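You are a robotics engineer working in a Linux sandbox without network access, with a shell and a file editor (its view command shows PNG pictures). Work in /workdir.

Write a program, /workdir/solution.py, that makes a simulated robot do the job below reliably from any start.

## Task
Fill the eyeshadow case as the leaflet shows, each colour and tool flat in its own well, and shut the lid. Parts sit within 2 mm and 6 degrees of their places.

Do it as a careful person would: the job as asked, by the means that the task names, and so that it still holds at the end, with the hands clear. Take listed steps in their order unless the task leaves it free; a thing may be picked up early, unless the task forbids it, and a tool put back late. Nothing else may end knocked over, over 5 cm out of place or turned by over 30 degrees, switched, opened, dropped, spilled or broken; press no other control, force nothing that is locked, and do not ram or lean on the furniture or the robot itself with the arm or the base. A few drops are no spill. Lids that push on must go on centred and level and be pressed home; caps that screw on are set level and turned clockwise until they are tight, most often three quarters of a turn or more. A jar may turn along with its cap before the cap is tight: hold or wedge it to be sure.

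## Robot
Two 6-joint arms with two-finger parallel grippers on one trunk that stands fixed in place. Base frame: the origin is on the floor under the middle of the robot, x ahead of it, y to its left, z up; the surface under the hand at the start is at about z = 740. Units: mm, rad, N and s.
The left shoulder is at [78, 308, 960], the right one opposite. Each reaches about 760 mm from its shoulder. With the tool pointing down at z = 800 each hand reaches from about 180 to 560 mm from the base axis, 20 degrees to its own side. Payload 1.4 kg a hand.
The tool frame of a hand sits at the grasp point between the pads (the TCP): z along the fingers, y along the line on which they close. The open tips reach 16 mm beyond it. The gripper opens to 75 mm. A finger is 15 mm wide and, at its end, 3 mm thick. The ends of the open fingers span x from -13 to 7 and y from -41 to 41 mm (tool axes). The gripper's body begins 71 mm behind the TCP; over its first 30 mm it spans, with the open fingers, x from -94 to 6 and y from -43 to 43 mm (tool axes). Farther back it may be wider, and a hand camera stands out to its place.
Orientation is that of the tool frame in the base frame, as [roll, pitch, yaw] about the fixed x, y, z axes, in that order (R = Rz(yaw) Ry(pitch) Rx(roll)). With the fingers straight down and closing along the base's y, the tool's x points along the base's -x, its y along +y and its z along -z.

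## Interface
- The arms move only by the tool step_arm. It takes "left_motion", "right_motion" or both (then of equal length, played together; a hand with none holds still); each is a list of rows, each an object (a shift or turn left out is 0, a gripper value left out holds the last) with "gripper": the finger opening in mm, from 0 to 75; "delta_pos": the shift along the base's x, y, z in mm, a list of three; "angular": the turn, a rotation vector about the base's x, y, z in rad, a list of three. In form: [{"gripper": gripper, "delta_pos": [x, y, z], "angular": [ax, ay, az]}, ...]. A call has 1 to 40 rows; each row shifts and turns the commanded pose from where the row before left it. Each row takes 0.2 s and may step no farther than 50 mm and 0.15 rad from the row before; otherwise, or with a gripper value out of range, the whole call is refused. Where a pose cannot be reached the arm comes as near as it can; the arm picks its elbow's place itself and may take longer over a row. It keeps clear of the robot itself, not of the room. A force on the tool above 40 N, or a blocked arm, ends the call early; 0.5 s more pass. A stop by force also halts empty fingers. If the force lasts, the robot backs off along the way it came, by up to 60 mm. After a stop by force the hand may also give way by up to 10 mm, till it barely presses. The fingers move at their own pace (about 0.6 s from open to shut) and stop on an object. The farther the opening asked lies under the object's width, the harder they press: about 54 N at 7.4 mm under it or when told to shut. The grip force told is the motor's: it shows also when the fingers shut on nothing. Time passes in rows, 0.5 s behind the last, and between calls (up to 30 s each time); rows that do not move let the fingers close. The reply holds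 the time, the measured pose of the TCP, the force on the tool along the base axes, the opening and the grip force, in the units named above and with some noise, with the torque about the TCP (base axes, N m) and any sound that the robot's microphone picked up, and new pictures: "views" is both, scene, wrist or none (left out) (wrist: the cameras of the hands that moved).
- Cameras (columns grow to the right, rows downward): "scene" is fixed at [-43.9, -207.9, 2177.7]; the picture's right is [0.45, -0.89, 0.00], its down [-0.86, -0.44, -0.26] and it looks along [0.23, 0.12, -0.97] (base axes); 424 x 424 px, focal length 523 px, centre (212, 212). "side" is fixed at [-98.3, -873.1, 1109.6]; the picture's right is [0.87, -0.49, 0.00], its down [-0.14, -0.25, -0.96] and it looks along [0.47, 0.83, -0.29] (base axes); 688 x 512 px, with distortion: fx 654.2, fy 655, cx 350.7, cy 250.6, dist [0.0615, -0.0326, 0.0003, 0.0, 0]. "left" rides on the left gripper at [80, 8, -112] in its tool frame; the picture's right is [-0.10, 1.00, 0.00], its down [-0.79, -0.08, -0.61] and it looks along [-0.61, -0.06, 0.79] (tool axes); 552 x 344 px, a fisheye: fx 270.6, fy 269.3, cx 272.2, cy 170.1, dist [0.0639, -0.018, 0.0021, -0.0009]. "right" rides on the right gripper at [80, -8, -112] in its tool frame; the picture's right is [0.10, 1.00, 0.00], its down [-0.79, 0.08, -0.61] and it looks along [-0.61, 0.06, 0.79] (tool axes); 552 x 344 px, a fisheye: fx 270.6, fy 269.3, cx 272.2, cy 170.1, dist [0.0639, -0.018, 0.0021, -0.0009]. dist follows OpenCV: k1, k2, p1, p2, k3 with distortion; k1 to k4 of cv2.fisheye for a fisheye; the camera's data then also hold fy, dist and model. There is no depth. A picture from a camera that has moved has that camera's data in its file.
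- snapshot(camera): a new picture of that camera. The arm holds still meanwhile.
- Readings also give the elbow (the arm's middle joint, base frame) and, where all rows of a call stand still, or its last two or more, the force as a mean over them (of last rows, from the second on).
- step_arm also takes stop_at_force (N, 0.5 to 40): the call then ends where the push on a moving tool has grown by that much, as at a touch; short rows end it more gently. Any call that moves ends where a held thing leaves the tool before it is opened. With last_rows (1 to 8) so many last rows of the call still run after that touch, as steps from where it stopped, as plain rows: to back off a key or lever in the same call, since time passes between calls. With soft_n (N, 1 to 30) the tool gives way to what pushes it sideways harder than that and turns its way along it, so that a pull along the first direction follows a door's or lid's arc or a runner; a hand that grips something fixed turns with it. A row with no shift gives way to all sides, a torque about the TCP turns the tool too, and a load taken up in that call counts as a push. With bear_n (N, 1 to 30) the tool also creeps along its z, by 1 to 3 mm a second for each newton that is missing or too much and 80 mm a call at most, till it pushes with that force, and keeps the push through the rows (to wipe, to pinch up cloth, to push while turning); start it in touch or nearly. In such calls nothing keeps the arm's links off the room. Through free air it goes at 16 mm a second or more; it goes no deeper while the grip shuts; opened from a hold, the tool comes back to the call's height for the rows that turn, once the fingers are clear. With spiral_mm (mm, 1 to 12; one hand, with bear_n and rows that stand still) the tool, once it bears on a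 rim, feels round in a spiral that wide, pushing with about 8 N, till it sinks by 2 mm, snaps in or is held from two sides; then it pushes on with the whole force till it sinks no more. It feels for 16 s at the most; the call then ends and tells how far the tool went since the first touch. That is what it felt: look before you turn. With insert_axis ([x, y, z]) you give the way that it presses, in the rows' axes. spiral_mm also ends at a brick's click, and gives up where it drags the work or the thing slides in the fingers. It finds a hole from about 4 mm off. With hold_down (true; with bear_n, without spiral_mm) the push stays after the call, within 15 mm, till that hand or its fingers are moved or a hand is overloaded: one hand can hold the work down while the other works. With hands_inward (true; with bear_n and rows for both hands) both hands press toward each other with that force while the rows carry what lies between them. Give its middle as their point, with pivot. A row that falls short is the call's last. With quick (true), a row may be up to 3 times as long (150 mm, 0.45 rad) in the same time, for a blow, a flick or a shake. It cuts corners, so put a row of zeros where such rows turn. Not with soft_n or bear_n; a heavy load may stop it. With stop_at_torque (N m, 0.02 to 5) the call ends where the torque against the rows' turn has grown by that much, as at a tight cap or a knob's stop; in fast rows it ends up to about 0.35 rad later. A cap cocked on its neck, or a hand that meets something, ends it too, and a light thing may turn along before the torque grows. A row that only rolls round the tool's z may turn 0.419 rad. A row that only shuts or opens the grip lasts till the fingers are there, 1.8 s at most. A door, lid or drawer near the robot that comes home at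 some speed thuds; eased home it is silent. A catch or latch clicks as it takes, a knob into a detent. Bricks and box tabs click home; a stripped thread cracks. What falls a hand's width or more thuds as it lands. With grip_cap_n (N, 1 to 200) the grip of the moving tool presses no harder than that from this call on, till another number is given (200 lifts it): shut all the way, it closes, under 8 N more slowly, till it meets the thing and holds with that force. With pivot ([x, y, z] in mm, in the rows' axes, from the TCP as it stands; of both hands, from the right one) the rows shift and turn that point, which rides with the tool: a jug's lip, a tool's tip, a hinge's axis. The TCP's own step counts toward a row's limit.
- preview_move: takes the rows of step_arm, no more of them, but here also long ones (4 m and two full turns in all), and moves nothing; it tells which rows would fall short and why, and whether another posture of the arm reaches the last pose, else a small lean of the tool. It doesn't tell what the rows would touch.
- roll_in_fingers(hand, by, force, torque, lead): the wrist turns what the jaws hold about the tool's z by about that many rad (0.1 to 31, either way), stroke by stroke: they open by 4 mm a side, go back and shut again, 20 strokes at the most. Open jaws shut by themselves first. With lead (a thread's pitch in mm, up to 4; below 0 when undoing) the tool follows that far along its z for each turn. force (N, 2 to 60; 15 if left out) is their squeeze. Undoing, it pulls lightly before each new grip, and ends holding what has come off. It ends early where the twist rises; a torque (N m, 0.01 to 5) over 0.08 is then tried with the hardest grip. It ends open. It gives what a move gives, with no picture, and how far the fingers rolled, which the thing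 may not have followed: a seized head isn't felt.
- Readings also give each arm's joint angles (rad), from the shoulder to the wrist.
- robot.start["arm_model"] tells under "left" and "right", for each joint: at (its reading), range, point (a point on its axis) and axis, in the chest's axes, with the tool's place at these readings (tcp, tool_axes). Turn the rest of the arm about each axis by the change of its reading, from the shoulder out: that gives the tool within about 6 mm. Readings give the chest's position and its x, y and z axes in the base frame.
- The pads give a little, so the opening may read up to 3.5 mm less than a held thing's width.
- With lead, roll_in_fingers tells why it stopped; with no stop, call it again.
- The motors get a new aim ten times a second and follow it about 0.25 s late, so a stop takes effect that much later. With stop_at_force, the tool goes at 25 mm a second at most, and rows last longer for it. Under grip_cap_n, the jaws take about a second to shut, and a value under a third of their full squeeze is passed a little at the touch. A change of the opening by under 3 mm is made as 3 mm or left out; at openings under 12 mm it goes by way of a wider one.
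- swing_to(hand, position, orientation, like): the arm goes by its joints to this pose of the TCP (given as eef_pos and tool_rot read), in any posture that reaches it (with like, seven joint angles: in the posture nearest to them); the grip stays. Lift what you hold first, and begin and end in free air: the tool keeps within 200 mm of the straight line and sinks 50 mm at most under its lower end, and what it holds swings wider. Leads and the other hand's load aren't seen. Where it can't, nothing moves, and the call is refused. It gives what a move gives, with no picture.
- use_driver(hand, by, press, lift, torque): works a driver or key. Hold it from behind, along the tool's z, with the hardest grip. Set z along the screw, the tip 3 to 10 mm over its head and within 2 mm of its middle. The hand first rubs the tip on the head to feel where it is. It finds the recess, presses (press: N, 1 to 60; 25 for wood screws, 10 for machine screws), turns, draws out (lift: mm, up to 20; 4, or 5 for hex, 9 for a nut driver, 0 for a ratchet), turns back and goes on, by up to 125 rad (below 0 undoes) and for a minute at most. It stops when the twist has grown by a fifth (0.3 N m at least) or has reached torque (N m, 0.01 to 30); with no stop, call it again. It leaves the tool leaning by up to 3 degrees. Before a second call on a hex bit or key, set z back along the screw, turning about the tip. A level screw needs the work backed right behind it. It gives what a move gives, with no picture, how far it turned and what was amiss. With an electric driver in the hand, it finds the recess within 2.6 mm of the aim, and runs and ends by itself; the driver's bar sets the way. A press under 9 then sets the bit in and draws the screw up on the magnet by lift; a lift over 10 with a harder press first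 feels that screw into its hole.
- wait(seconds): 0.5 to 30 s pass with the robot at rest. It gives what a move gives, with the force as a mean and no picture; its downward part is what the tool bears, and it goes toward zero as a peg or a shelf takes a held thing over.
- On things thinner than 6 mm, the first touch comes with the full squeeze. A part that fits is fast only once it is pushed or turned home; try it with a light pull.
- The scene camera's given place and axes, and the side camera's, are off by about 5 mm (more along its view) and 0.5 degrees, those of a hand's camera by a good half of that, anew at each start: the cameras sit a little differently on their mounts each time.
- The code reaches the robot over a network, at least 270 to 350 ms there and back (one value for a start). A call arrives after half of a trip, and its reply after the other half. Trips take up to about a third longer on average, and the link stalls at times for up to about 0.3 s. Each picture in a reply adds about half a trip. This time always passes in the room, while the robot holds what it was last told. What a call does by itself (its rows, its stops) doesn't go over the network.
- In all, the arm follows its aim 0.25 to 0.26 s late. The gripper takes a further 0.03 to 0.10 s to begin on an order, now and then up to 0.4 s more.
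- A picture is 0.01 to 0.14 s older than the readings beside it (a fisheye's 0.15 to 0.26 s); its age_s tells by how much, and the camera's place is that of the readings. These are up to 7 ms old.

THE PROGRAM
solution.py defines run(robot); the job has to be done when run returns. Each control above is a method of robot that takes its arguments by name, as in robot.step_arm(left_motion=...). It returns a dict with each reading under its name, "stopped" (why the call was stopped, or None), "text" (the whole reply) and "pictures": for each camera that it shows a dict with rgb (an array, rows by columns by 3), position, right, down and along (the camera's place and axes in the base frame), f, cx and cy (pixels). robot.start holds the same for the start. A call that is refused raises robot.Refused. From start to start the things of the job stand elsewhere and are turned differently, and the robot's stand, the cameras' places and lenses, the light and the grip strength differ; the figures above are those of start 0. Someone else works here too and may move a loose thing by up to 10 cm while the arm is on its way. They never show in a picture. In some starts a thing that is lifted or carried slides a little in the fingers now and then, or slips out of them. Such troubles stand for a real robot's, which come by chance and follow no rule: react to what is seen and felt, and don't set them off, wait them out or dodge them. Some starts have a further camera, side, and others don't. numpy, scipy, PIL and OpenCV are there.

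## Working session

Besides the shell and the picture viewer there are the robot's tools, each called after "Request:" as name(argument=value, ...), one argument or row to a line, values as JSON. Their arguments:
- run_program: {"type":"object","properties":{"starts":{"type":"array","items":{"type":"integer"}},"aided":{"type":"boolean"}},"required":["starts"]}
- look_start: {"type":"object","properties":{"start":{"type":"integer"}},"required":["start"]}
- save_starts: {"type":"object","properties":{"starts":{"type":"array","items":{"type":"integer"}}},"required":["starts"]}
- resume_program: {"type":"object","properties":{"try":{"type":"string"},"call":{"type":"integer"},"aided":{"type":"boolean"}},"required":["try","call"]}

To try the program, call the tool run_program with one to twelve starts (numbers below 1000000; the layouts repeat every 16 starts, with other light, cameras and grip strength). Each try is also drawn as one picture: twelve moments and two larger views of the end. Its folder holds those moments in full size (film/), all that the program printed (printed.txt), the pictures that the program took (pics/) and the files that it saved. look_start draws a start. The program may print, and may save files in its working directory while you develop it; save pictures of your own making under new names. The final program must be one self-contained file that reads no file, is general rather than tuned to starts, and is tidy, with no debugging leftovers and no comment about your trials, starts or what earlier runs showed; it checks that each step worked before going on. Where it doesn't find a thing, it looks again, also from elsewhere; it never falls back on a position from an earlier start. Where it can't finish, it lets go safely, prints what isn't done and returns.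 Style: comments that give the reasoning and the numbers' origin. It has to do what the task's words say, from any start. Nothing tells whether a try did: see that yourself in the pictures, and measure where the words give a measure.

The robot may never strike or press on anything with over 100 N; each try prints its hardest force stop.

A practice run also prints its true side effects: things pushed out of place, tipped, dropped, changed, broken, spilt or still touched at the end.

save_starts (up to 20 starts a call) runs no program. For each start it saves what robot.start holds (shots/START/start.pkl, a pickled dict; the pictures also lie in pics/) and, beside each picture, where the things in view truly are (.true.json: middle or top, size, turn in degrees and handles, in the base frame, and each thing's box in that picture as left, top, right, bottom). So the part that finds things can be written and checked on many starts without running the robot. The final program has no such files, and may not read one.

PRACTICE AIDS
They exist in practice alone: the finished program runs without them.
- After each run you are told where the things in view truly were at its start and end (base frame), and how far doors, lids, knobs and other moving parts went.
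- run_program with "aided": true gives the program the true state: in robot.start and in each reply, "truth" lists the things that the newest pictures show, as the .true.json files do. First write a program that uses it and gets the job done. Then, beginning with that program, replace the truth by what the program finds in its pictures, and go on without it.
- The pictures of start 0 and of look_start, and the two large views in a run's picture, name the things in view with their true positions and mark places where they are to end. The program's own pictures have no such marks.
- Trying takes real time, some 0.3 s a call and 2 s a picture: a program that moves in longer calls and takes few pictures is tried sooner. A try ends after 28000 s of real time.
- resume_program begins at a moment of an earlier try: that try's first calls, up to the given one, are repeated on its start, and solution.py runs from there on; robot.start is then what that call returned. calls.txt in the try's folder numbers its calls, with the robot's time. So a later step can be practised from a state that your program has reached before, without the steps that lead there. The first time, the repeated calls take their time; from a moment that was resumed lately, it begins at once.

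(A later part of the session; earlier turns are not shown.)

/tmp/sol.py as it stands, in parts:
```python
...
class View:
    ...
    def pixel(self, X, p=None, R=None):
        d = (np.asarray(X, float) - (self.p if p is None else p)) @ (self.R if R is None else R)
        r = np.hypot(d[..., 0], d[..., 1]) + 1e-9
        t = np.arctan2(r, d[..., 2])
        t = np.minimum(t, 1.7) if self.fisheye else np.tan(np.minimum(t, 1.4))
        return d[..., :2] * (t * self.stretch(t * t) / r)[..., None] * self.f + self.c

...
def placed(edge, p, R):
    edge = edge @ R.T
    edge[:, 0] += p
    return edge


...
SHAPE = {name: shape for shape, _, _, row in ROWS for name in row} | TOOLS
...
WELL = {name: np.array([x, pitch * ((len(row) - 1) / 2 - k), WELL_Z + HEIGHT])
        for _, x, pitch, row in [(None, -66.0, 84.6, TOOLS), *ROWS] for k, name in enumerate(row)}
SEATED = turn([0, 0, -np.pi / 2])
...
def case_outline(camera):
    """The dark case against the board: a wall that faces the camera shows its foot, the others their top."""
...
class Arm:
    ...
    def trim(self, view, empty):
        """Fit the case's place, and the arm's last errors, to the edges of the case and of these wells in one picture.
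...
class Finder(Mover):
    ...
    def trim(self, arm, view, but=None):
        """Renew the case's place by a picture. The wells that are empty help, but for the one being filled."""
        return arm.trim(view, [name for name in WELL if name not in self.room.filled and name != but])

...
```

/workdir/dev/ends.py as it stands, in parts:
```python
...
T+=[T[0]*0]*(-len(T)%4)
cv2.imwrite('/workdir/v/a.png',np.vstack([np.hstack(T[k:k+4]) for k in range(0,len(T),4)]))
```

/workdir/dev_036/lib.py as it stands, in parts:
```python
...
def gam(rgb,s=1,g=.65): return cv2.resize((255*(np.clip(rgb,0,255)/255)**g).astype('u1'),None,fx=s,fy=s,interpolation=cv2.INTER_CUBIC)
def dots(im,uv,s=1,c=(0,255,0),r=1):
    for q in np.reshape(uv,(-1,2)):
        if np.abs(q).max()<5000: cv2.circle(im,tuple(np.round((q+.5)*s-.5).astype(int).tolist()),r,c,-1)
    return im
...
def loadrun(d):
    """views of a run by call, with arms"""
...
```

```bash
cd /workdir; cat dev/devtail.py; cat dev/p1_core.py | sed -n 1,250p; grep -n "trim\|sits\|NOT SEATED\|CHECK" runs/038_start119/log.txt | tail -50
```

```text
# ---- development recorder
import pickle as _pk, traceback as _tb, time as _tm
np.set_printoptions(suppress=True,precision=2,linewidth=250)
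_S=dict(n=0,t=0,views=[],f=None,truth={})
def _fmt(a):
    if isinstance(a,(float,np.floating)): return f'{a:.2f}'
    if isinstance(a,(list,tuple)): return '('+' '.join(_fmt(x) for x in a)+')'
    return str(a)
def LOG(*a):
    if _S['f']: _S['f'].write(f"{_S['n']} {_S['t']:.0f} "+' '.join(_fmt(x) for x in a)+'\n'); _S['f'].flush()
class _Rec:
    def __init__(s,r): s._r=r; s.start=r.start; s.Refused=r.Refused
    def __getattr__(s,k):
        f=getattr(s._r,k)
        def g(**kw):
            if _S['t']>globals().get('CAP',1500): raise KeyboardInterrupt('CAP')
            r=f(**kw); _S['n']+=1; _S['t']=r.get('time_s',_S['t'])
            for h in HANDS:
                if h+'_contact_force' in r: _S[h+'F']=np.round(r[h+'_contact_force'])
            for t in r.get('truth') or []: _S['truth'][t['name']]=t
            odd=[l for l in r['text'].split('\n') if l.strip() and not l.startswith(('left_','right_','chest','time_s','left joints allow','right joints allow','stops so far','truth'))]
            if odd and k!='snapshot': LOG('TEXT',[l[:260] for l in odd])
            return r
        return g
_view=Arm.view
def _v(self,pic):
    v=_view(self,pic); v.call=_S['n']; v.hand=self.name; _S['views'].append(dict(call=_S['n'],hand=self.name,q=v.q,width=v.width,errors=self.errors.copy(),learnt=self.learnt.copy(),board=v.board,case=(case.p.copy(),case.R.copy()),filled=list(_S['job'].room.filled),meta={k:x for k,x in pic.items() if k!='rgb'})); return v
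Arm.view=_v
_init=Mover.__init__
def _i(self,robot): _init(self,robot); _S['job']=self
Mover.__init__=_i
_run=run
def run(robot):
    _S['f']=open('log.txt','w'); t=_tm.process_time()
    try: (globals().get('experiment') or _run)(_Rec(robot))
    except KeyboardInterrupt: LOG('CAP'); print('cap')
    except Exception: LOG(_tb.format_exc()); print(_tb.format_exc()[-500:])
    LOG('END cpu',_tm.process_time()-t)
    j=_S['job']; st={k:v for k,v in robot.start.items() if k!='pictures'}
    _pk.dump(dict(start=st,views=_S['views'],origin=j.arms[0].origin,yaw=j.arms[0].yaw,leaflet=j.room.leaflet if j.room else None,learnt={a.name:a.learnt for a in j.arms},truth=_S['truth']),open('rec.pkl','wb'))
def which(robot):
    "layout number, dev only"
    import sys; sys.path.insert(0,'/workdir')
    best=(1e9,-1)
    for s in range(16):
        st=_pk.load(open(f'/workdir/shots/{s}/start.pkl','rb'))
        best=min(best,(np.abs(np.array(st['left_eef_pos'])-robot.start['left_eef_pos']).sum()+np.abs(np.array(st['right_eef_pos'])-robot.start['right_eef_pos']).sum(),s))
    return best[1]
def station_only(j,hands,survey=False):
    for arm in j.arms: j.park(arm)
    p,yaw,leaflet,score=find_station(j.robot.snapshot(camera="scene")["pictures"]["scene"])
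    for arm in j.arms: arm.origin,arm.yaw=p,yaw
    j.room=Room(leaflet,[arm.base() for arm in j.arms])
    for k in hands: j.calibrate(j.arms[k])
"""Fill the eyeshadow case as its leaflet shows and shut the lid.

The scene camera gives the case's rough place. The arms are soft and their readings some degrees off, so each arm
first measures its own errors against the case's outline. Then each pan and tool is found with a hand camera, taken
by two sides, measured in the fingers, dipped aslant into its well, drawn to the well's wall and let go there; a
picture has to show it flat in the well. What leans, lies face down or is out of reach is first laid flat on the
board, turned over or pushed nearer. At last the lid is swung forward and pressed home.

Lengths are in mm. Choices between grips, views and ways are made by costs: about 1 for a slight drawback, 5 and
more for a real risk, infinite for what cannot be done.
"""
import copy

import cv2
import numpy as np
from scipy import ndimage as ndi
from scipy.spatial.transform import Rotation

cv2.setNumThreads(1)
UP = np.array([0.0, 0.0, 1.0])
HANDS = ("left", "right")
rad = np.radians


# ---------------------------------------------------------------- small geometry

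def unit(v):
    v = np.asarray(v, float)
    return v / np.maximum(np.linalg.norm(v, axis=-1, keepdims=True), 1e-12)


def turn(w):
    """Rotation matrix of a rotation vector."""
    return cv2.Rodrigues(np.asarray(w, float))[0]


def turn_of(R):
    """Rotation vector of a rotation matrix."""
    return Rotation.from_matrix(R).as_rotvec()


def wrap(a, period=2 * np.pi):
    return (a + period / 2) % period - period / 2


def heading(a):
    return np.array([np.cos(a), np.sin(a), 0.0])


def tool_axes(yaw, pitch=0.0):
    """Fingers down, camera toward -heading(yaw); pitch swings the tips ahead along the heading."""
    return turn([0, 0, yaw]) @ turn([0, -pitch, 0]) @ np.diag([-1.0, 1.0, -1.0])


def solve(residual, x, spread, noise, soft, rounds=2):
    """Least squares with a zero-mean prior of the given spread; misfits beyond `soft` count less (Cauchy)."""
    x, prior = np.array(x, float), 1 / np.square(spread)
    for _ in range(rounds):
        r = residual(x)
        J = np.stack([(residual(x + 1e-3 * e) - r) / 1e-3 for e in np.eye(len(x))], 1)
        step = np.zeros(len(x))
        for scale in (4 * soft, 2 * soft, soft, soft, soft):
            w = 1 / (1 + ((r + J @ step) / scale) ** 2) / np.square(noise)
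            step = -np.linalg.solve(J.T @ (J * w[:, None]) + np.diag(prior), J.T @ (w * r) + prior * x)
        x += step
    return x


# ---------------------------------------------------------------- pictures

class View:
    """A picture with its lens model and the place (p) and axes (R) of its camera."""

    def __init__(self, picture):
        self.rgb = np.asarray(picture["rgb"], np.float32)
        self.grey = self.rgb.mean(2)
        self.p = np.array(picture["position"], float)
        u, _, vt = np.linalg.svd(np.array([picture[k] for k in ("right", "down", "along")], float).T)
        self.R = u @ vt
        self.f = np.array([picture["f"], picture.get("fy", picture["f"])], float)
        self.c = np.array([picture["cx"], picture["cy"]], float)
        self.fisheye = picture.get("model") == "fisheye"
        self.k = np.array(picture.get("dist", np.zeros(5)), float)
        self.hidden = np.zeros(self.grey.shape, np.uint8)

    def stretch(self, s):
        """Radial distortion factor for a squared angle (fisheye) or a squared tangent."""
        k = self.k
        if self.fisheye:
            return 1 + s * (k[0] + s * (k[1] + s * (k[2] + s * k[3])))
        return 1 + np.minimum(s, 1) * (k[0] + np.minimum(s, 1) * k[1])

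    def pixel(self, X, p=None, R=None):
        d = (np.asarray(X, float) - (self.p if p is None else p)) @ (self.R if R is None else R)
        r = np.hypot(d[..., 0], d[..., 1]) + 1e-9
        t = np.arctan2(r, d[..., 2])
        t = np.minimum(t, 1.7) if self.fisheye else np.tan(np.minimum(t, 1.4))
        return d[..., :2] * (t * self.stretch(t * t) / r)[..., None] * self.f + self.c

    def ray(self, uv):
        a = (np.asarray(uv, float) - self.c) / self.f
        bent = t = np.linalg.norm(a, axis=-1) + 1e-9
        for _ in range(8):
            t = bent / self.stretch(t * t)
        t = t if self.fisheye else np.arctan(t)
        return np.concatenate([a * (np.sin(t) / bent)[..., None], np.cos(t)[..., None]], -1) @ self.R.T

    def on_level(self, uv, z):
        d = self.ray(uv)
        return self.p + d * ((z - self.p[2]) / np.minimum(d[..., 2], -1e-3))[..., None]

    def sample(self, image, uv):
        uv = np.asarray(uv, np.float32)
        flat = uv.reshape(-1, 2)
        rows = -(-len(flat) // 1024)
        grid = np.resize(flat, (max(rows, 1) * 1024, 2)).reshape(-1, 1024, 2)
        out = cv2.remap(image, grid, None, cv2.INTER_CUBIC, borderMode=cv2.BORDER_REPLICATE)
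        return out.reshape(-1, *image.shape[2:])[:len(flat)].reshape(uv.shape[:-1] + image.shape[2:])

    def shows(self, uv, margin=4):
        h, w = self.grey.shape
        u, v = np.round(uv[..., 0]).astype(int), np.round(uv[..., 1]).astype(int)
        inside = (u >= margin) & (u < w - margin) & (v >= margin) & (v < h - margin)
        return inside & (self.hidden[np.clip(v, 0, h - 1), np.clip(u, 0, w - 1)] == 0)


# ---------------------------------------------------------------- kinematics

class Chain:
    """One arm: a swivel, three parallel pitch joints, a sideways wrist joint and a roll."""
    USED = [0, 1, 3, 4, 5, 6]  # the third of the seven reported joints does not exist on this arm

    def __init__(self, model, chest, axes):
        self.at = np.array(model["at"], float)[self.USED]
        self.range = np.array(model["range"], float)[self.USED]
        self.point = np.array(model["point"], float)[self.USED] @ axes + chest
        self.axis = unit(np.array(model["axis"], float)[self.USED] @ axes)
        self.tcp = np.array(model["tcp"], float) @ axes + chest
        u, _, vt = np.linalg.svd((np.array(model["tool_axes"], float) @ axes).T)
        self.R = u @ vt
        self.base = self.point[0]
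        # The last two axes meet in a point that rides with the tool.
        s = np.linalg.lstsq(np.c_[self.axis[4], -self.axis[5]], self.point[5] - self.point[4], rcond=None)[0]
        wrist = self.point[4] + s[0] * self.axis[4]
        self.wrist = (wrist - self.tcp) @ self.R
        self.hand = np.linalg.norm(wrist - self.point[3])
        self.upper, self.fore = np.linalg.norm(np.diff(self.point[1:4], axis=0), axis=1)
        self.shoulder = np.array([np.linalg.norm((self.point[1] - self.base)[:2]), self.point[1, 2]])
        side = np.cross(UP, unit((wrist - self.base) * [1, 1, 0]))
        self.sense = np.sign([self.axis[0] @ UP, *(self.axis[1:4] @ side),
                              self.axis[4] @ np.cross(side, self.R[:, 2]), self.axis[5] @ self.R[:, 2]])
        self.zero = self.angles(self.tcp, self.R)[0]

    def forward(self, q):
        R, t = np.eye(3), np.zeros(3)
        for point, axis, angle in zip(self.point, self.axis, q - self.at):
            Q = turn(axis * angle)
            R, t = R @ Q, t + R @ (point - Q @ point)
        return R @ self.tcp + t, R @ self.R

    def angles(self, p, R):
        """Link angles for a pose, and by how many mm the stretched arm would outreach it."""
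        wrist = p + R @ self.wrist - self.base * [1, 1, 0]
        swivel = np.arctan2(wrist[1], wrist[0])
        x, _, z = (turn([0, 0, -swivel]) @ R).T
        hand = np.arctan2(-z[0], -z[2])
        along = np.array([-np.sin(hand), 0, -np.cos(hand)])
        across = np.array([along[2], 0, -along[0]])
        sideways = np.arctan2(-z[1], z @ along)
        roll = np.arctan2(x @ np.cross(z, across), x @ across)
        r, h = np.array([np.hypot(*wrist[:2]), wrist[2]]) - self.hand * along[::2] - self.shoulder
        d = np.hypot(r, h)
        a, b = self.upper, self.fore
        elbow = np.arccos(np.clip((d * d - a * a - b * b) / (2 * a * b), -1, 1))
        upper = np.arctan2(r, h) - np.arctan2(b * np.sin(elbow), a + b * np.cos(elbow))
        return np.array([swivel, upper, elbow, hand - upper - elbow, sideways, roll]), a + b - d

    def inverse(self, p, R):
        angles, spare = self.angles(p, R)
        return self.at + (angles - self.zero) * self.sense, spare


# ---------------------------------------------------------------- edges

def trace(start, end, outward, count):
    """Points along a straight edge, as rows of place, direction and the way to its bright side."""
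    start, end = np.array(start, float), np.array(end, float)
    share = (np.arange(count)[:, None] + 0.5) / count
    return np.stack(np.broadcast_arrays(start + share * (end - start), unit(end - start), outward), 1)


def placed(edge, p, R):
    edge = edge @ R.T
    edge[:, 0] += p
    return edge


def across(view, edge):
    """Pixels of edge points and the picture's directions across the edge, toward its bright side."""
    uv = view.pixel(edge[:, 0])
    n = unit(view.pixel(edge[:, 0] + 0.1 * edge[:, 1]) - uv)[:, ::-1] * [1, -1]
    return uv, n * np.sign(((view.pixel(edge[:, 0] + 0.1 * edge[:, 2]) - uv) * n).sum(1, keepdims=True))


def profiles(view, image, uv, n, reach):
    """The image along each direction in quarter pixels, averaged over three pixels' width."""
    s = np.arange(-reach - 1, reach + 1.01, 0.25)
    t = n[:, ::-1] * [1, -1]
    at = uv[:, None] + n[:, None] * s[:, None]
    return s, sum(view.sample(image, at + k * t[:, None]) for k in (-1, 0, 1)) / 3


def peaks(s, score):
    """Where each row of scores is highest, between samples, and that height (0 if it is at an end)."""
    k = score[:, 4:-4].argmax(1) + 4
    a, b, c = (score[np.arange(len(k)), k + i] for i in (-1, 0, 1))
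    return s[k] + 0.125 * (a - c) / np.minimum(a - 2 * b + c, -1e-6), b * (k > 4) * (k < len(s) - 5)


def find_steps(view, edge, reach):
    """The dark-to-bright steps within `reach` pixels of an edge: model points, pixels found, normals."""
    uv, n = across(view, edge)
    seen = view.shows(uv - n * min(reach, 4)) & view.shows(uv + n * min(reach, 4))
    edge, uv, n = edge[seen], uv[seen], n[seen]
    s, grey = profiles(view, view.grey, uv, n, reach)
    offset, slope = peaks(s, 4 * ndi.gaussian_filter1d(grey, 2.0, axis=1, order=1))
    good = slope > 0.06 * grey.mean(1)
    return edge[good, 0], (uv + n * offset[:, None])[good], n[good]


def match(view, outlines, xs, ys, yaws, gap):
    """The shift and turn of some (image, edge) pairs that best puts dark inside the edges and light outside."""
    shifts = np.array([(x, y, 0) for x in xs for y in ys], np.float32)
    best = (-np.inf,)
    for yaw in yaws:
        score = 0
        for image, edge in outlines:
            uv = [view.pixel((edge[:, 0] + d * edge[:, 2]) @ turn([0, 0, yaw]).T + shifts[:, None])
                  for d in (-gap, gap)]
            inner, outer = (view.sample(image, at) for at in uv)
            contrast = np.clip((outer - inner) / (np.abs(outer) + 5), -0.4, 0.4) / 0.4
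            score = score + (contrast * view.shows(uv[0]) * view.shows(uv[1])).mean(1) / len(outlines)
        best = max(best, (score.max(), yaw, int(score.argmax())))
    return shifts[best[2]].astype(float), best[1], best[0]


def around(middle, span, step):
    return middle + step * np.arange(-(span // step), span // step + 1)
1170:1120 3148 trim [-2.11 -1.02  0.23  0.08 -0.01 -0.01 -0.17  0.21  0.  ] 0.49
1172:1122 3152 trim [-0.45 -4.35  3.91  0.13  0.02  0.03  0.14  0.61 -0.15] 0.58
1173:1124 3159 trim [-1.63 -1.88  0.17 -0.07 -0.03 -0.03 -0.19  0.28  0.01] 0.51
1193:1141 3209 trim [ 0.44  2.13 -0.51 -0.26 -0.07 -0.06 -0.4   0.58 -0.05] 0.54
1194:1141 3209 sits? brush 1 2.03 [ 0.22 -2.02  0.86] [ 0.01 -1.49] -0.01 0.95
1195:1143 3216 trim [ 0.33 -1.8  -0.24 -0.03 -0.05 -0.05 -0.42  0.52 -0.11] 0.48
1196:1143 3216 sits? brush no outline
1197:1145 3220 trim [ 0.83 -2.37 -0.17  0.09 -0.03 -0.04 -0.37  0.58 -0.  ] 0.61
1198:1145 3220 sits? brush 2 1.00 [ 0.02 -0.46  1.3 ] [-0.   -2.08] -0.04 0.95
1203:1149 3231 trim [-0.3   0.28  0.2  -0.7  -0.11 -0.1  -0.44  0.92 -0.06] 0.54
1204:1149 3231 sits? pencil 1 0.52 [ 0.21 -0.48  0.18] [ 0.   -0.28] 0.29 1.00
1205:1151 3239 trim [-0.13 -0.09  0.08 -0.17 -0.07 -0.06 -0.45  0.51 -0.04] 0.60
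1206:1151 3239 sits? pencil 2 0.72 [ 0.14 -0.77  0.27] [ 0.   -0.43] 0.18 1.00
1218:1170 3308 trim [-0.15  1.4   0.14  1.36  0.17  0.07 -0.45  0.38 -0.03] 0.67
1224:1176 3320 trim [-0.04 -0.44  0.02  1.43  0.21  0.1  -0.23  0.48 -0.01] 0.70
1232:1180 3330 trim [-1.15  1.18  0.2   1.56  0.2   0.09 -0.39  0.75 -0.04] 0.71
1236:1182 3334 trim [-0.61  1.49  0.06  1.47  0.2   0.09 -0.28  0.78 -0.04] 0.70
1240:1184 3339 trim [-0.39  0.34 -0.1   1.41  0.19  0.08 -0.29  0.77 -0.04] 0.70
1246:1187 3346 trim [ 0.24 -0.19  0.22  1.54  0.21  0.09 -0.34  0.76 -0.01] 0.72
1250:1189 3350 trim [-0.04  0.56 -0.05  1.56  0.21  0.09 -0.32  0.8  -0.02] 0.73
1253:1192 3356 trim [ 2.1  -1.7  -0.08  2.05  0.26  0.11 -0.57  0.48  0.02] 0.82
1254:1192 3356 sits? pearl 1 0.32 [-0.05 -0.47  0.17] [-0.01 -0.36] 0.69 0.89
1260:1199 3375 trim [-0.01 -0.62  0.24  0.9   0.08  0.02 -0.46  0.47 -0.02] 0.72
1269:1207 3396 trim [-0.37  0.53  0.05  1.78  0.2   0.06 -0.78  0.27  0.04] 0.76
1275:1213 3408 trim [ 0.69  0.55  0.24  1.68  0.2   0.08 -0.58  0.12  0.03] 0.75
1281:1216 3415 trim [-1.96 -0.72  0.01  1.51  0.13  0.01 -0.92  0.1   0.02] 0.72
1284:1219 3420 trim [ 0.53  0.23 -0.11  1.78  0.21  0.09 -0.56  0.1   0.02] 0.83
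1285:1219 3420 sits? champagne 1 0.89 [ 0.33 -1.55  0.36] [-0.52 -0.54] 0.73 0.91
1291:1226 3439 trim [ 0.2  -0.8  -0.21  1.48  0.14  0.04 -0.7  -0.03  0.03] 0.71
1297:1232 3450 trim [-0.04  0.21  0.03  1.42  0.15  0.07 -0.35 -0.04  0.01] 0.72
1305:1236 3461 trim [-2.05 -0.7   0.13  1.41  0.12  0.02 -0.69  0.04  0.03] 0.70
1309:1238 3465 trim [-0.8   1.12  0.15  1.21  0.1   0.03 -0.56  0.2   0.02] 0.68
1312:1241 3470 trim [ 1.87  0.29 -0.16  1.42  0.15  0.07 -0.37 -0.07  0.01] 0.74
1313:1241 3470 sits? rose 1 0.45 [ 0.18 -0.98  0.23] [ 0.53 -0.22] 0.69 0.84
1320:1250 3495 trim [ 1.04 -0.76  0.07  0.53  0.05  0.03 -0.16  0.05  0.01] 0.67
1321:1250 3495 sits? bronze 1 0.20 [-0.35 -0.21  0.19] [-0.29 -0.07] 0.90 1.00
1330:1262 3543 trim [-0.19  0.67 -1.12  1.16  0.16  0.07 -0.24 -0.03 -0.03] 0.64
1346:1281 3598 trim [ 0.29 -1.21  0.24  0.82  0.11  0.04 -0.25  0.21  0.02] 0.53
1352:1287 3612 trim [-1.18  0.93 -0.4   1.37  0.2   0.09 -0.17  0.09 -0.03] 0.66
1360:1291 3622 trim [-1.56 -0.18  0.06  0.79  0.06 -0.   -0.58  0.   -0.01] 0.63
1363:1294 3628 trim [ 0.81  0.91  0.12  1.22  0.18  0.1  -0.08 -0.04  0.01] 0.68
1364:1294 3628 sits? white 1 0.64 [ 0.85 -1.03  0.27] [1.11 0.3 ] 0.67 0.88
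1369:1299 3640 trim [ 1.13 -2.29  0.68  0.46  0.04  0.01 -0.17  0.42  0.02] 0.73
1375:1305 3653 trim [ 0.84 -0.97 -0.44 -0.07 -0.03 -0.03 -0.2   0.94 -0.1 ] 0.64
1381:1308 3660 trim [-4.53  1.37  0.5   0.49  0.05  0.01 -0.04 -0.92  0.1 ] 0.71
1385:1310 3664 trim [ 2.41 -2.71 -0.19 -0.9  -0.14 -0.11 -0.47  1.02 -0.11] 0.68
1388:1313 3670 trim [ 1.63  1.43 -0.28 -0.16 -0.04 -0.02 -0.14  0.84 -0.07] 0.62
1389:1313 3670 sits? grey 1 0.41 [ 0.33 -0.09  0.28] [ 0.53 -0.71] 0.86 1.00
1395:1319 3687 trim [ 0.96  0.87  0.06  0.19  0.04  0.03  0.12  0.16 -0.01] 0.52
1396:1319 3687 sits? yellow 1 0.72 [-0.72 -0.3   0.36] [-1.5  0.3] -0.11 0.98
```

```bash
cd /workdir; awk '$1>=625 && $1<=720' runs/038_start119/log.txt | grep -v "note\|   off" | cut -c1-200; echo; awk '$1>=530 && $1<=600' runs/038_start112/log.txt | grep -v "note\|   off" | cut -c1-200; cat /tmp/col2.txt
```

```text
625 1669   settle [-0.28 -1.22 -4.49] [ -4.32 -16.85  -2.86  17.76  -0.76  -1.37] [  6.  30.  12. -38.  14.   8.] [ 0.  1.  1. -1.  0.  0.]
625 1669 touch [-0.55 -1.13 -4.49]
625 1669 sight [-21.06 338.41   1.35] [ 3.21 -0.92  0.  ] [-0.03  0.43  0.  ] 1.00 -0.10
626 1670 sight [-17.85 337.49   1.35] [-2.9  -0.86 -0.  ] [ 0.17  0.61 -0.  ] 0.96 -0.27
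626 1670 round it [-1.    0.43 -4.47]
627 1673   settle [-0.1  -0.16 -0.75] [-2.16 -3.16  0.18  1.73 -2.88  0.13] [  3.   8.   7. -10.   9.   7.] [ 0.  1.  1. -1.  0.  0.]
627 1673 round it [ 0.04  0.45 -0.75]
628 1675 closed 25.80 41.00
629 1676 held [ 0.17  0.12 12.87] [-0.37  0.05 -0.93] moved [ 3.34 -0.7   0.03] [-2.85  1.27  0.02] grow 0.06 1.00
632 1684 trim [-2.27  1.76  0.25  0.76  0.11  0.05 -0.12  0.61 -0.14] 0.80
632 1684 held [ 0.05  0.05 12.61] [-0.36  0.05 -0.93] moved [0.05 0.06 0.28] [ 0.18  2.8  -0.98] grow 0.08 0.97
632 1684 entry black 2.83 4.73 [0.28 0.96 0.  ] 19.00
633 1687   settle [0.61 1.01 2.44] [ 0.49  1.91  7.07 -8.92 -4.   -0.65] [  5.  17.  -7. -24.   9.   8.] [ 0.  1. -0. -1.  0.  0.]
634 1690   settle [4.9  1.55 2.33] [ 1.22 -8.58 22.6  -2.37 -2.25  0.24] [  5.  12.   4. -18.  11.   8.] [ 0.  1. -0. -1.  0.  0.]
635 1693   settle [7.11 0.8  4.29] [-1.36 -5.4  20.77  7.89 -6.32 -3.51] [  3.  18.   2. -11.   4.   3.] [ 0.  1. -0. -1.  0.  0.]
636 1697   settle [ 4.42 -0.01  1.21] [-1.96 -3.97  7.24 13.48 -4.91 -3.4 ] [  5.  20.  -7. -15.   9.   6.] [ 0.  1. -0. -1.  0.  0.]
638 1701 trim [-0.37  2.58 -0.05  0.52  0.06  0.01 -0.23  0.26 -0.08] 0.89
638 1701 held [ 0.09  0.05 12.53] [-0.36  0.04 -0.93] moved [0.06 0.07 0.04] [ 0.59  2.2  -0.76] grow 0.03 1.00
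640 1705 trim [-0.59  1.15 -0.12  0.29  0.02 -0.01 -0.29  0.12 -0.06] 0.83
640 1705 held [ 0.15  0.06 12.46] [-0.36  0.04 -0.93] moved [0.08 0.08 0.02] [ 0.57  2.17 -0.75] grow 0.01 1.00
643 1711 trim [ 0.94 -1.27  0.36  1.18  0.21  0.12  0.19  0.57 -0.09] 0.90
643 1711 sits? black 1 3.20 [ 0.74 -0.02  1.37] [-2.8   6.23] -0.31 0.96
646 1716 trim [-1.04 -2.58  0.87  0.92  0.16  0.09  0.14  0.17 -0.07] 0.83
646 1716 sits? black 2 2.97 [0.71 0.62 1.37] [-1.74  5.71] -0.01 1.00
648 1721 trim [-22.45  -1.56   0.15   0.91   0.1   -0.    -0.53   0.8   -0.06] 0.81
648 1721 sits? black no outline
648 1721 NOT SEATED black
658 1768 found black [ -34.21 -102.24    7.76] [-0.03  0.08  1.  ] 0.00 False 1.21
658 1768 plan black 2.95 (right (0 14) 0.66) True
660 1777 trim [-5.51  1.09 -1.83 -0.64 -0.1  -0.12 -0.48  0.38 -0.01] 0.77
660 1777 sight [ -34.21 -102.24    7.76] [ 2.72 -1.36  0.05] [-0.85 -0.31  0.  ] 1.00 -0.33
661 1780   settle [-0.36  1.67  0.39] [-3.46  3.5  -2.81  0.51  3.06 -3.95] [ 7. 15.  5. -9. 10.  5.] [ 0.  1.  1. -1.  0.  0.]
661 1780 round it [-1.32  1.08  0.39]
662 1782 closed 25.50 30.70
663 1784 held [ 3.72  0.02 12.45] [-0.24  0.01 -0.97] moved [-0.49  0.22 -0.  ] [-0.36 -0.03 -0.01] grow -0.24 1.00
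666 1792 trim [-5.72  0.74 -0.5  -0.25 -0.06 -0.08 -0.38  0.16  0.01] 0.64
666 1792 held [ 3.77  0.13 12.58] [-0.22  0.02 -0.97] moved [-0.13 -0.04 -0.13] [ 0.8  -0.89  0.2 ] grow -0.18 1.00
666 1792 entry black 1.58 7.03 [0.03 1.   0.  ] 13.00
667 1796   settle [ 0.91 -2.68  6.96] [  1.72  21.43   4.65 -22.49 -13.73   3.12] [  6.  41.  13. -40.  -8.   7.] [ 0.  1.  1. -1.  0.  0.]
668 1799   settle [ 1.49 -4.43  4.55] [ -1.24   7.64   7.6  -16.24 -29.73   0.22] [  3.  42.  21. -54. -24.   4.] [ 0.  1.  1. -1.  0.  0.]
669 1803   settle [ 0.51 -3.15  4.41] [ -1.66   7.49   8.32 -19.93 -22.62  -5.12] [  3.  42.  22. -58. -13.  -1.] [ 0.  1.  1. -1.  0.  0.]
670 1806   settle [ 2.26 -2.8   4.41] [ -2.3    8.02   8.52 -13.78 -22.62  -1.89] [  2.  43.  22. -52. -15.   5.] [ 0.  1.  1. -1.  0.  0.]
671 1810   settle [ 0.03 -2.6   4.29] [ -2.3    9.56   5.25 -18.25 -19.54  -2.12] [  4.  45.  18. -56. -10.   2.] [ 0.  1.  1. -1.  0.  0.]
673 1813 trim [-0.98 -0.48 -0.26 -0.06 -0.02 -0.02 -0.14 -0.03 -0.  ] 0.67
673 1813 held [ 4.32  0.06 15.31] [-0.18  0.   -0.98] moved [-0.14 -0.59 -2.72] [ 2.69 -0.09 -0.06] grow 0.61 0.58
673 1813 entry black 1.07 9.59 [0.02 1.   0.  ] 13.00
674 1816   settle [-0.11 -0.84  2.48] [-0.86  7.81  0.61 -8.23 -6.52 -0.87] [  4.  27.   9. -25.  -0.   3.] [ 0.  1.  1. -1.  0.  0.]
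675 1819   settle [ 0.56 -0.77  2.3 ] [-1.21  4.84  3.85 -8.99 -7.41 -1.22] [  3.  30.  14. -33.  -1.   3.] [ 0.  1.  1. -1.  0.  0.]
676 1822   settle [ 0.56 -0.65  2.31] [ -3.23   4.94   3.15  -7.8  -10.19  -3.21] [  2.  35.  15. -39.  -4.   1.] [ 0.  1.  1. -1.  0.  0.]
677 1826   settle [ 1.2 -0.6  2.2] [ -3.04   5.11   2.78  -4.58 -10.19  -3.02] [  3.  40.  16. -43.  -1.   3.] [ 0.  1.  1. -1.  0.  0.]
678 1829   settle [ 0.88 -0.4   1.85] [ -6.85   2.09   3.68  -5.91 -14.65  -2.83] [ -2.  37.  16. -43.  -8.   2.] [ 0.  1.  1. -1.  0.  0.]
680 1833 trim [-1.17  0.93  0.43 -0.04 -0.   -0.01 -0.    0.09  0.02] 0.65
680 1833 held [ 4.43  0.06 15.35] [-0.16 -0.   -0.99] moved [-0.06 -0.11 -0.03] [ 0.72  0.24 -0.05] grow 0.50 0.58
682 1838 trim [-0.36  0.26 -0.1  -0.01 -0.   -0.    0.01  0.04 -0.  ] 0.64
682 1838 held [ 4.37  0.09 15.36] [-0.15 -0.01 -0.99] moved [-0.09  0.06 -0.01] [ 0.57  0.27 -0.06] grow 0.47 0.59
685 1843 trim [-0.03 -0.96  0.07 -0.02 -0.01 -0.01 -0.06 -0.06  0.  ] 0.64
685 1843 sits? black no outline
688 1851 trim [ 6.72 -0.34  1.27 -1.26 -0.13 -0.06 -0.05  0.   -0.01] 0.82
688 1851 sits? black no outline
688 1851 NOT SEATED black

530 1365   settle [-1.96 -0.14 -0.73] [-0.95  0.92 -4.26 -1.46 -2.18 -2.77] [  3.  14. -14. -11.   9.   5.] [ 0.  1. -0. -1.  0.  0.]
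530 1365 round it [-2.68 -0.12 -0.73]
531 1368   settle [-0.55 -0.24 -1.4 ] [-1.13 -4.38  1.03 -0.59 -1.05  0.78] [  4.  10. -12. -10.  11.   9.] [ 0.  1. -0. -1.  0.  0.]
531 1368 round it [ 0.07 -0.17 -1.04]
532 1370 closed 25.50 32.20
533 1370 held [ 1.64 -0.17 11.61] [-0.37  0.02 -0.93] moved [ 0.93 -0.51  0.01] [-0.54  1.45  0.  ] grow -0.22 1.00
536 1378 trim [-1.33  1.41 -0.08  0.9   0.14  0.06 -0.1  -0.47  0.1 ] 0.69
536 1378 held [ 1.54 -0.08 11.46] [-0.38  0.01 -0.92] moved [-0.07 -0.05  0.19] [-0.29  0.65 -0.18] grow -0.12 1.00
536 1378 entry black 2.44 4.87 [-0.78  0.63  0.  ] 16.00
537 1382   settle [1.48 0.43 0.07] [  0.06  -8.77  18.59 -11.94  -3.35  -0.62] [  4.   8.   4. -23.   8.   6.] [ 0.  1. -0. -1.  0.  0.]
539 1385 trim [  8.1  -11.34   1.07  -2.36  -0.42  -0.19  -0.2    2.28  -0.39] 0.71
539 1385 held [ 1.54 -0.22 11.46] [-0.38  0.03 -0.92] moved [-0.14 -0.17 -0.01] [-1.21  0.93 -0.44] grow -0.24 1.00
540 1389   settle [ 4.46  2.4  10.82] [  0.53  13.37   7.49   0.68 -14.25   0.93] [  4.  30.  -6. -12.  -3.   8.] [ 0.  1. -0. -1.  0.  0.]
541 1392   settle [ 5.78  3.2  10.77] [  2.72   6.16  22.09  -6.82 -10.98   2.79] [  8.  33.   5. -28.   3.  11.] [ 0.  1. -0. -1.  0.  0.]
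542 1396   settle [ 6.1   3.81 10.36] [ 3.95  4.38 23.99 -6.52 -9.89  4.39] [  8.  31.   7. -28.   4.  12.] [ 0.  1. -0. -1.  0.  0.]
543 1399   settle [ 6.99  3.65 10.31] [ 4.09  4.64 21.3   0.75 -9.01  2.99] [  8.  30.   9. -25.   2.   9.] [ 0.  1. -0. -1.  0.  0.]
545 1404 trim [ 0.12  2.   -0.9  -0.51 -0.08 -0.04  0.07  0.11  0.01] 0.75
545 1404 held [ 1.49 -0.09 11.41] [-0.38  0.02 -0.93] moved [-0.09 -0.03  0.07] [-0.32  1.15 -0.34] grow -0.27 1.00
545 1404 entry black 2.65 4.64 [-0.18  0.98  0.  ] 16.00
546 1407   settle [ 5.97 -3.05  6.08] [-4.06  2.4   8.94 14.24  3.31 -4.71] [ 4. 19. -4.  1. 15.  5.] [ 0.  1. -0. -1.  0.  0.]
547 1410   settle [ 6.69 -2.73  6.1 ] [-5.43 -2.25 19.75  6.2  -3.58 -5.22] [  3.  21.   8. -19.   8.   4.] [ 0.  1. -0. -1.  0.  0.]
548 1414   settle [ 5.44 -1.46  5.52] [-3.    0.75 12.67  7.2  -1.48 -0.97] [  5.  26.  -0. -19.  13.   8.] [ 0.  1. -0. -1.  0.  0.]
549 1417   settle [ 4.68 -1.3   5.01] [-2.39  1.27 10.68  6.1  -0.78 -2.74] [  5.  26.  -2. -20.  13.   4.] [ 0.  1. -0. -1.  0.  0.]
550 1421   settle [ 6.85 -0.1   5.52] [-1.92 -0.7  13.01 14.46 -5.74 -2.35] [  2.  24.   2. -14.   5.   5.] [ 0.  1. -0. -1.  0.  0.]
552 1425 trim [-7.04  6.93 -0.36  0.73  0.09  0.   -0.43 -0.5   0.06] 0.68
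552 1425 held [ 1.53 -0.2  11.45] [-0.39  0.01 -0.92] moved [-0.13 -0.15 -0.06] [-0.2   0.91 -0.2 ] grow -0.23 1.00
552 1425 entry black 2.62 4.83 [-0.78  0.63  0.  ] 16.00
553 1428   settle [ 0.23  0.16 -0.05] [ 0.71 -2.25  5.35 -4.73  0.44 -2.81] [  4.  15.  -9. -16.  11.   4.] [ 0.  1. -0. -1.  0.  0.]
555 1432 trim [  7.06 -10.12   1.41  -2.43  -0.45  -0.21  -0.3    2.18  -0.39] 0.80
555 1432 held [ 1.53 -0.25 11.48] [-0.38  0.03 -0.92] moved [-0.14 -0.2  -0.03] [-1.26  0.86 -0.43] grow -0.34 1.00
556 1436   settle [ 1.37  2.78 11.32] [  0.56  15.64  11.21 -20.   -13.96   7.38] [  6.  33.  -4. -31.  -3.  14.] [ 0.  1. -0. -1.  0.  0.]
557 1439   settle [ 7.72  3.36 11.42] [  2.72  10.19  10.06  15.35 -12.49   3.13] [  7.  35.  -3. -10.  -0.  10.] [ 0.  1. -0. -1.  0.  0.]
558 1442   settle [ 6.37  3.15 10.87] [  2.59   4.84  24.36  -6.09 -11.25   3.45] [  7.  31.  10. -30.   1.  10.] [ 0.  1. -0. -1.  0.  0.]
559 1446   settle [ 6.16  3.01 10.46] [  1.65   6.19  19.31  -1.39 -13.68   4.12] [  6.  32.   5. -26.  -3.  11.] [ 0.  1. -0. -1.  0.  0.]
560 1448 put down [-40.   189.     1.77] [0.02 0.02 1.  ] 0.59
562 1455   settle [-1.34  0.24  2.1 ] [ -3.46   6.98   2.04 -14.85  -9.35  -0.64] [  3.  31.  -8. -43.   2.   7.] [ 0.  1. -0. -1.  0.  0.]
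568 1466 found black [-45.27 192.2    1.37] [ 0. -0.  1.] -7.60 True 2.38
568 1466 plan black 1.73 (right (0 7) 0.08) True
571 1480 sight [-45.27 192.2    1.37] [2.96 0.76 0.  ] [ 0.05  0.14 -0.  ] 1.00 0.09
572 1485   settle [1.51 1.88 3.21] [-3.76  2.95  7.9  -6.29  1.05  1.61] [  5.  31.  23. -39.   8.  12.] [ 0.  1.  1. -1.  0.  0.]
572 1485 touch [-0.64  2.33  3.21]
572 1485 sight [-42.31 192.96   1.38] [-1.55 -2.6  -0.  ] [0.01 0.18 0.  ] 1.00 -0.31
573 1486 sight [-43.85 190.36   1.37] [-1.89  0.59 -0.  ] [-0.09  0.14  0.  ] 1.00 -0.20
573 1486 round it [ 5.16  0.27 -4.43]
574 1489   settle [-0.95  1.24 -1.46] [-2.45 -5.73  4.67 -5.62  1.21  2.28] [  6.  10.  10. -16.   8.   9.] [ 0.  1.  1. -1.  0.  0.]
574 1489 round it [-1.7   0.3  -1.46]
575 1491   settle [-0.69  1.45 -0.6 ] [-2.75 -3.14  3.39 -4.82  1.44  1.58] [  6.   9.  12. -19.  10.  10.] [ 0.  1.  1. -1.  0.  0.]
575 1491 round it [-0.59  0.36  0.13]
576 1493 closed 25.50 32.20
577 1494 held [ 1.99  0.   12.21] [-0.11 -0.02 -0.99] moved [0.56 0.79 0.  ] [ 0.88  0.73 -0.  ] grow -0.17 1.00
580 1501 trim [ 2.23 10.42 -0.76  0.18  0.01  0.02 -0.07  0.64 -0.03] 0.92
580 1501 held [ 2.   -0.06 12.3 ] [-0.13 -0.04 -0.99] moved [-0.   -0.07 -0.08] [ 1.79  1.51 -0.54] grow -0.19 1.00
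580 1501 entry black 0.96 5.80 [0.97 0.24 0.  ] 13.00
581 1505   settle [-0.83  0.09  2.84] [ -1.35   4.05   4.85 -14.82  -2.89  -3.69] [  4.  20.  -2. -37.   5.   6.] [ 0.  1. -0. -1.  0.  0.]
582 1508   settle [-0.35  0.07  2.65] [ -1.47   2.77   6.41 -14.36  -2.88  -2.21] [  6.  24.  -2. -40.   7.  10.] [ 0.  1. -0. -1.  0.  0.]
583 1512   settle [0.83 0.01 2.48] [ -3.73   2.21   7.87 -11.34  -7.57  -2.24] [  2.  26.   2. -46.  -0.   7.] [ 0.  1. -0. -1.  0.  0.]
584 1515   settle [-0.56  0.72  2.36] [ -3.66   2.54   5.34 -13.31  -3.07  -2.17] [  6.  30.  -2. -50.   7.   8.] [ 0.  1. -0. -1.  0.  0.]
585 1518   settle [1.38 1.1  2.19] [-4.58  3.83  5.19 -5.7  -2.98 -3.38] [  4.  33.  -5. -39.   6.   6.] [ 0.  1. -0. -1.  0.  0.]
587 1522 trim [ 1.39  1.99  0.16  0.34  0.03  0.02 -0.11  0.36  0.  ] 0.92
587 1522 held [ 1.97  0.04 12.29] [-0.12 -0.02 -0.99] moved [0.01 0.05 0.01] [ 1.2  -0.09 -0.23] grow -0.18 1.00
589 1527 trim [ 0.46  0.23 -0.05  0.41  0.03  0.01 -0.18  0.35  0.  ] 0.91
589 1527 held [ 1.98  0.07 12.28] [-0.11 -0.02 -0.99] moved [-0.02  0.06  0.  ] [ 1.2  -0.53 -0.16] grow -0.17 1.00
591 1531 trim [-0.79 -1.05 -0.17  0.32  0.01 -0.01 -0.27  0.22  0.01] 0.77
591 1531 held [ 2.    0.   12.18] [-0.1  -0.01 -0.99] moved [-0.01  0.01  0.1 ] [ 0.68 -0.43 -0.14] grow -0.14 1.00
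591 1531 entry black 0.97 5.94 [ 1.   -0.06  0.  ] 13.00
592 1534   settle [1.07 0.83 2.64] [ -3.52   3.2    7.57 -10.23  -0.7    2.55] [  7.  19.   1. -32.  10.  12.] [ 0.  1. -0. -1.  0.  0.]
593 1538   settle [2.73 0.9  2.29] [-3.58  4.05  7.03 -2.91 -0.18  1.28] [  7.  25.  -1. -29.  10.  10.] [ 0.  1. -0. -1.  0.  0.]
594 1541   settle [-0.87  0.92  2.34] [ -3.45  -3.51  13.22 -23.1   -1.08   0.48] [  7.  22.   4. -52.   6.  12.] [ 0.  1. -0. -1.  0.  0.]
595 1545   settle [1.69 0.93 2.01] [-3.62  4.41  4.11 -2.96 -1.06 -1.34] [  6.  32.  -3. -40.   9.   8.] [ 0.  1. -0. -1.  0.  0.]
597 1549 trim [ 1.19  0.11 -0.05  0.23  0.02  0.02 -0.03  0.2  -0.  ] 0.72
597 1549 held [ 2.04  0.01 12.18] [-0.09 -0.02 -1.  ] moved [-0.04  0.01  0.01] [ 0.86 -0.59 -0.18] grow -0.11 1.00
599 1553 trim [ 0.05  0.1  -0.01  0.27  0.03  0.01 -0.08  0.25  0.  ] 0.72
599 1553 held [ 2.    0.   12.15] [-0.08 -0.02 -1.  ] moved [0.04 0.   0.02] [ 0.93 -0.58 -0.17] grow -0.10 1.00
600 1557   settle [ 0.71 -0.37  2.24] [-1.92  5.22  2.96 -5.78 -6.3  -2.78] [  4.  32.  -3. -43.   3.   9.] [ 0.  1. -0. -1.  0.  0.]
```

```bash
cd /workdir/dev; cat > t_trim2.py <<'E'
from lib import *
ims=[]
for run,c in (('038_start119',648),('038_start119',660),('038_start119',666),('038_start112',539),('038_start112',555),('038_start117',180)):
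    r,get,calls=loadrun(run); a,v=get(c,False)
    d=[x for x in r['views'] if x['call']==c][0]
    a.learnt=d['learnt']
    empty=[n for n in WELL if n not in d['filled'] and n!='black']
    near=a.trim(v,empty)
    im=gam(v.rgb,1.2)
    if near:
        dots(im,near.pixel(case_outline(near.p)[:,0]),1.2,(255,0,0))
        for n in d['filled']:
            if not SHAPE[n].tool: dots(im,near.pixel(placed(SHAPE[n].edge,WELL[n],SEATED)[::2,0]),1.2,(0,255,255),0)
    cv2.putText(im,f'{run} {c}',(2,12),0,.45,(0,255,0)); ims.append(im)
cv2.imwrite('/workdir/v/a.png',np.vstack([np.hstack(ims[i:i+2]) for i in (0,2,4)])[...,::-1])
E
python3 t_trim2.py; cat /tmp/col2.txt
```

```text
(no output)
```

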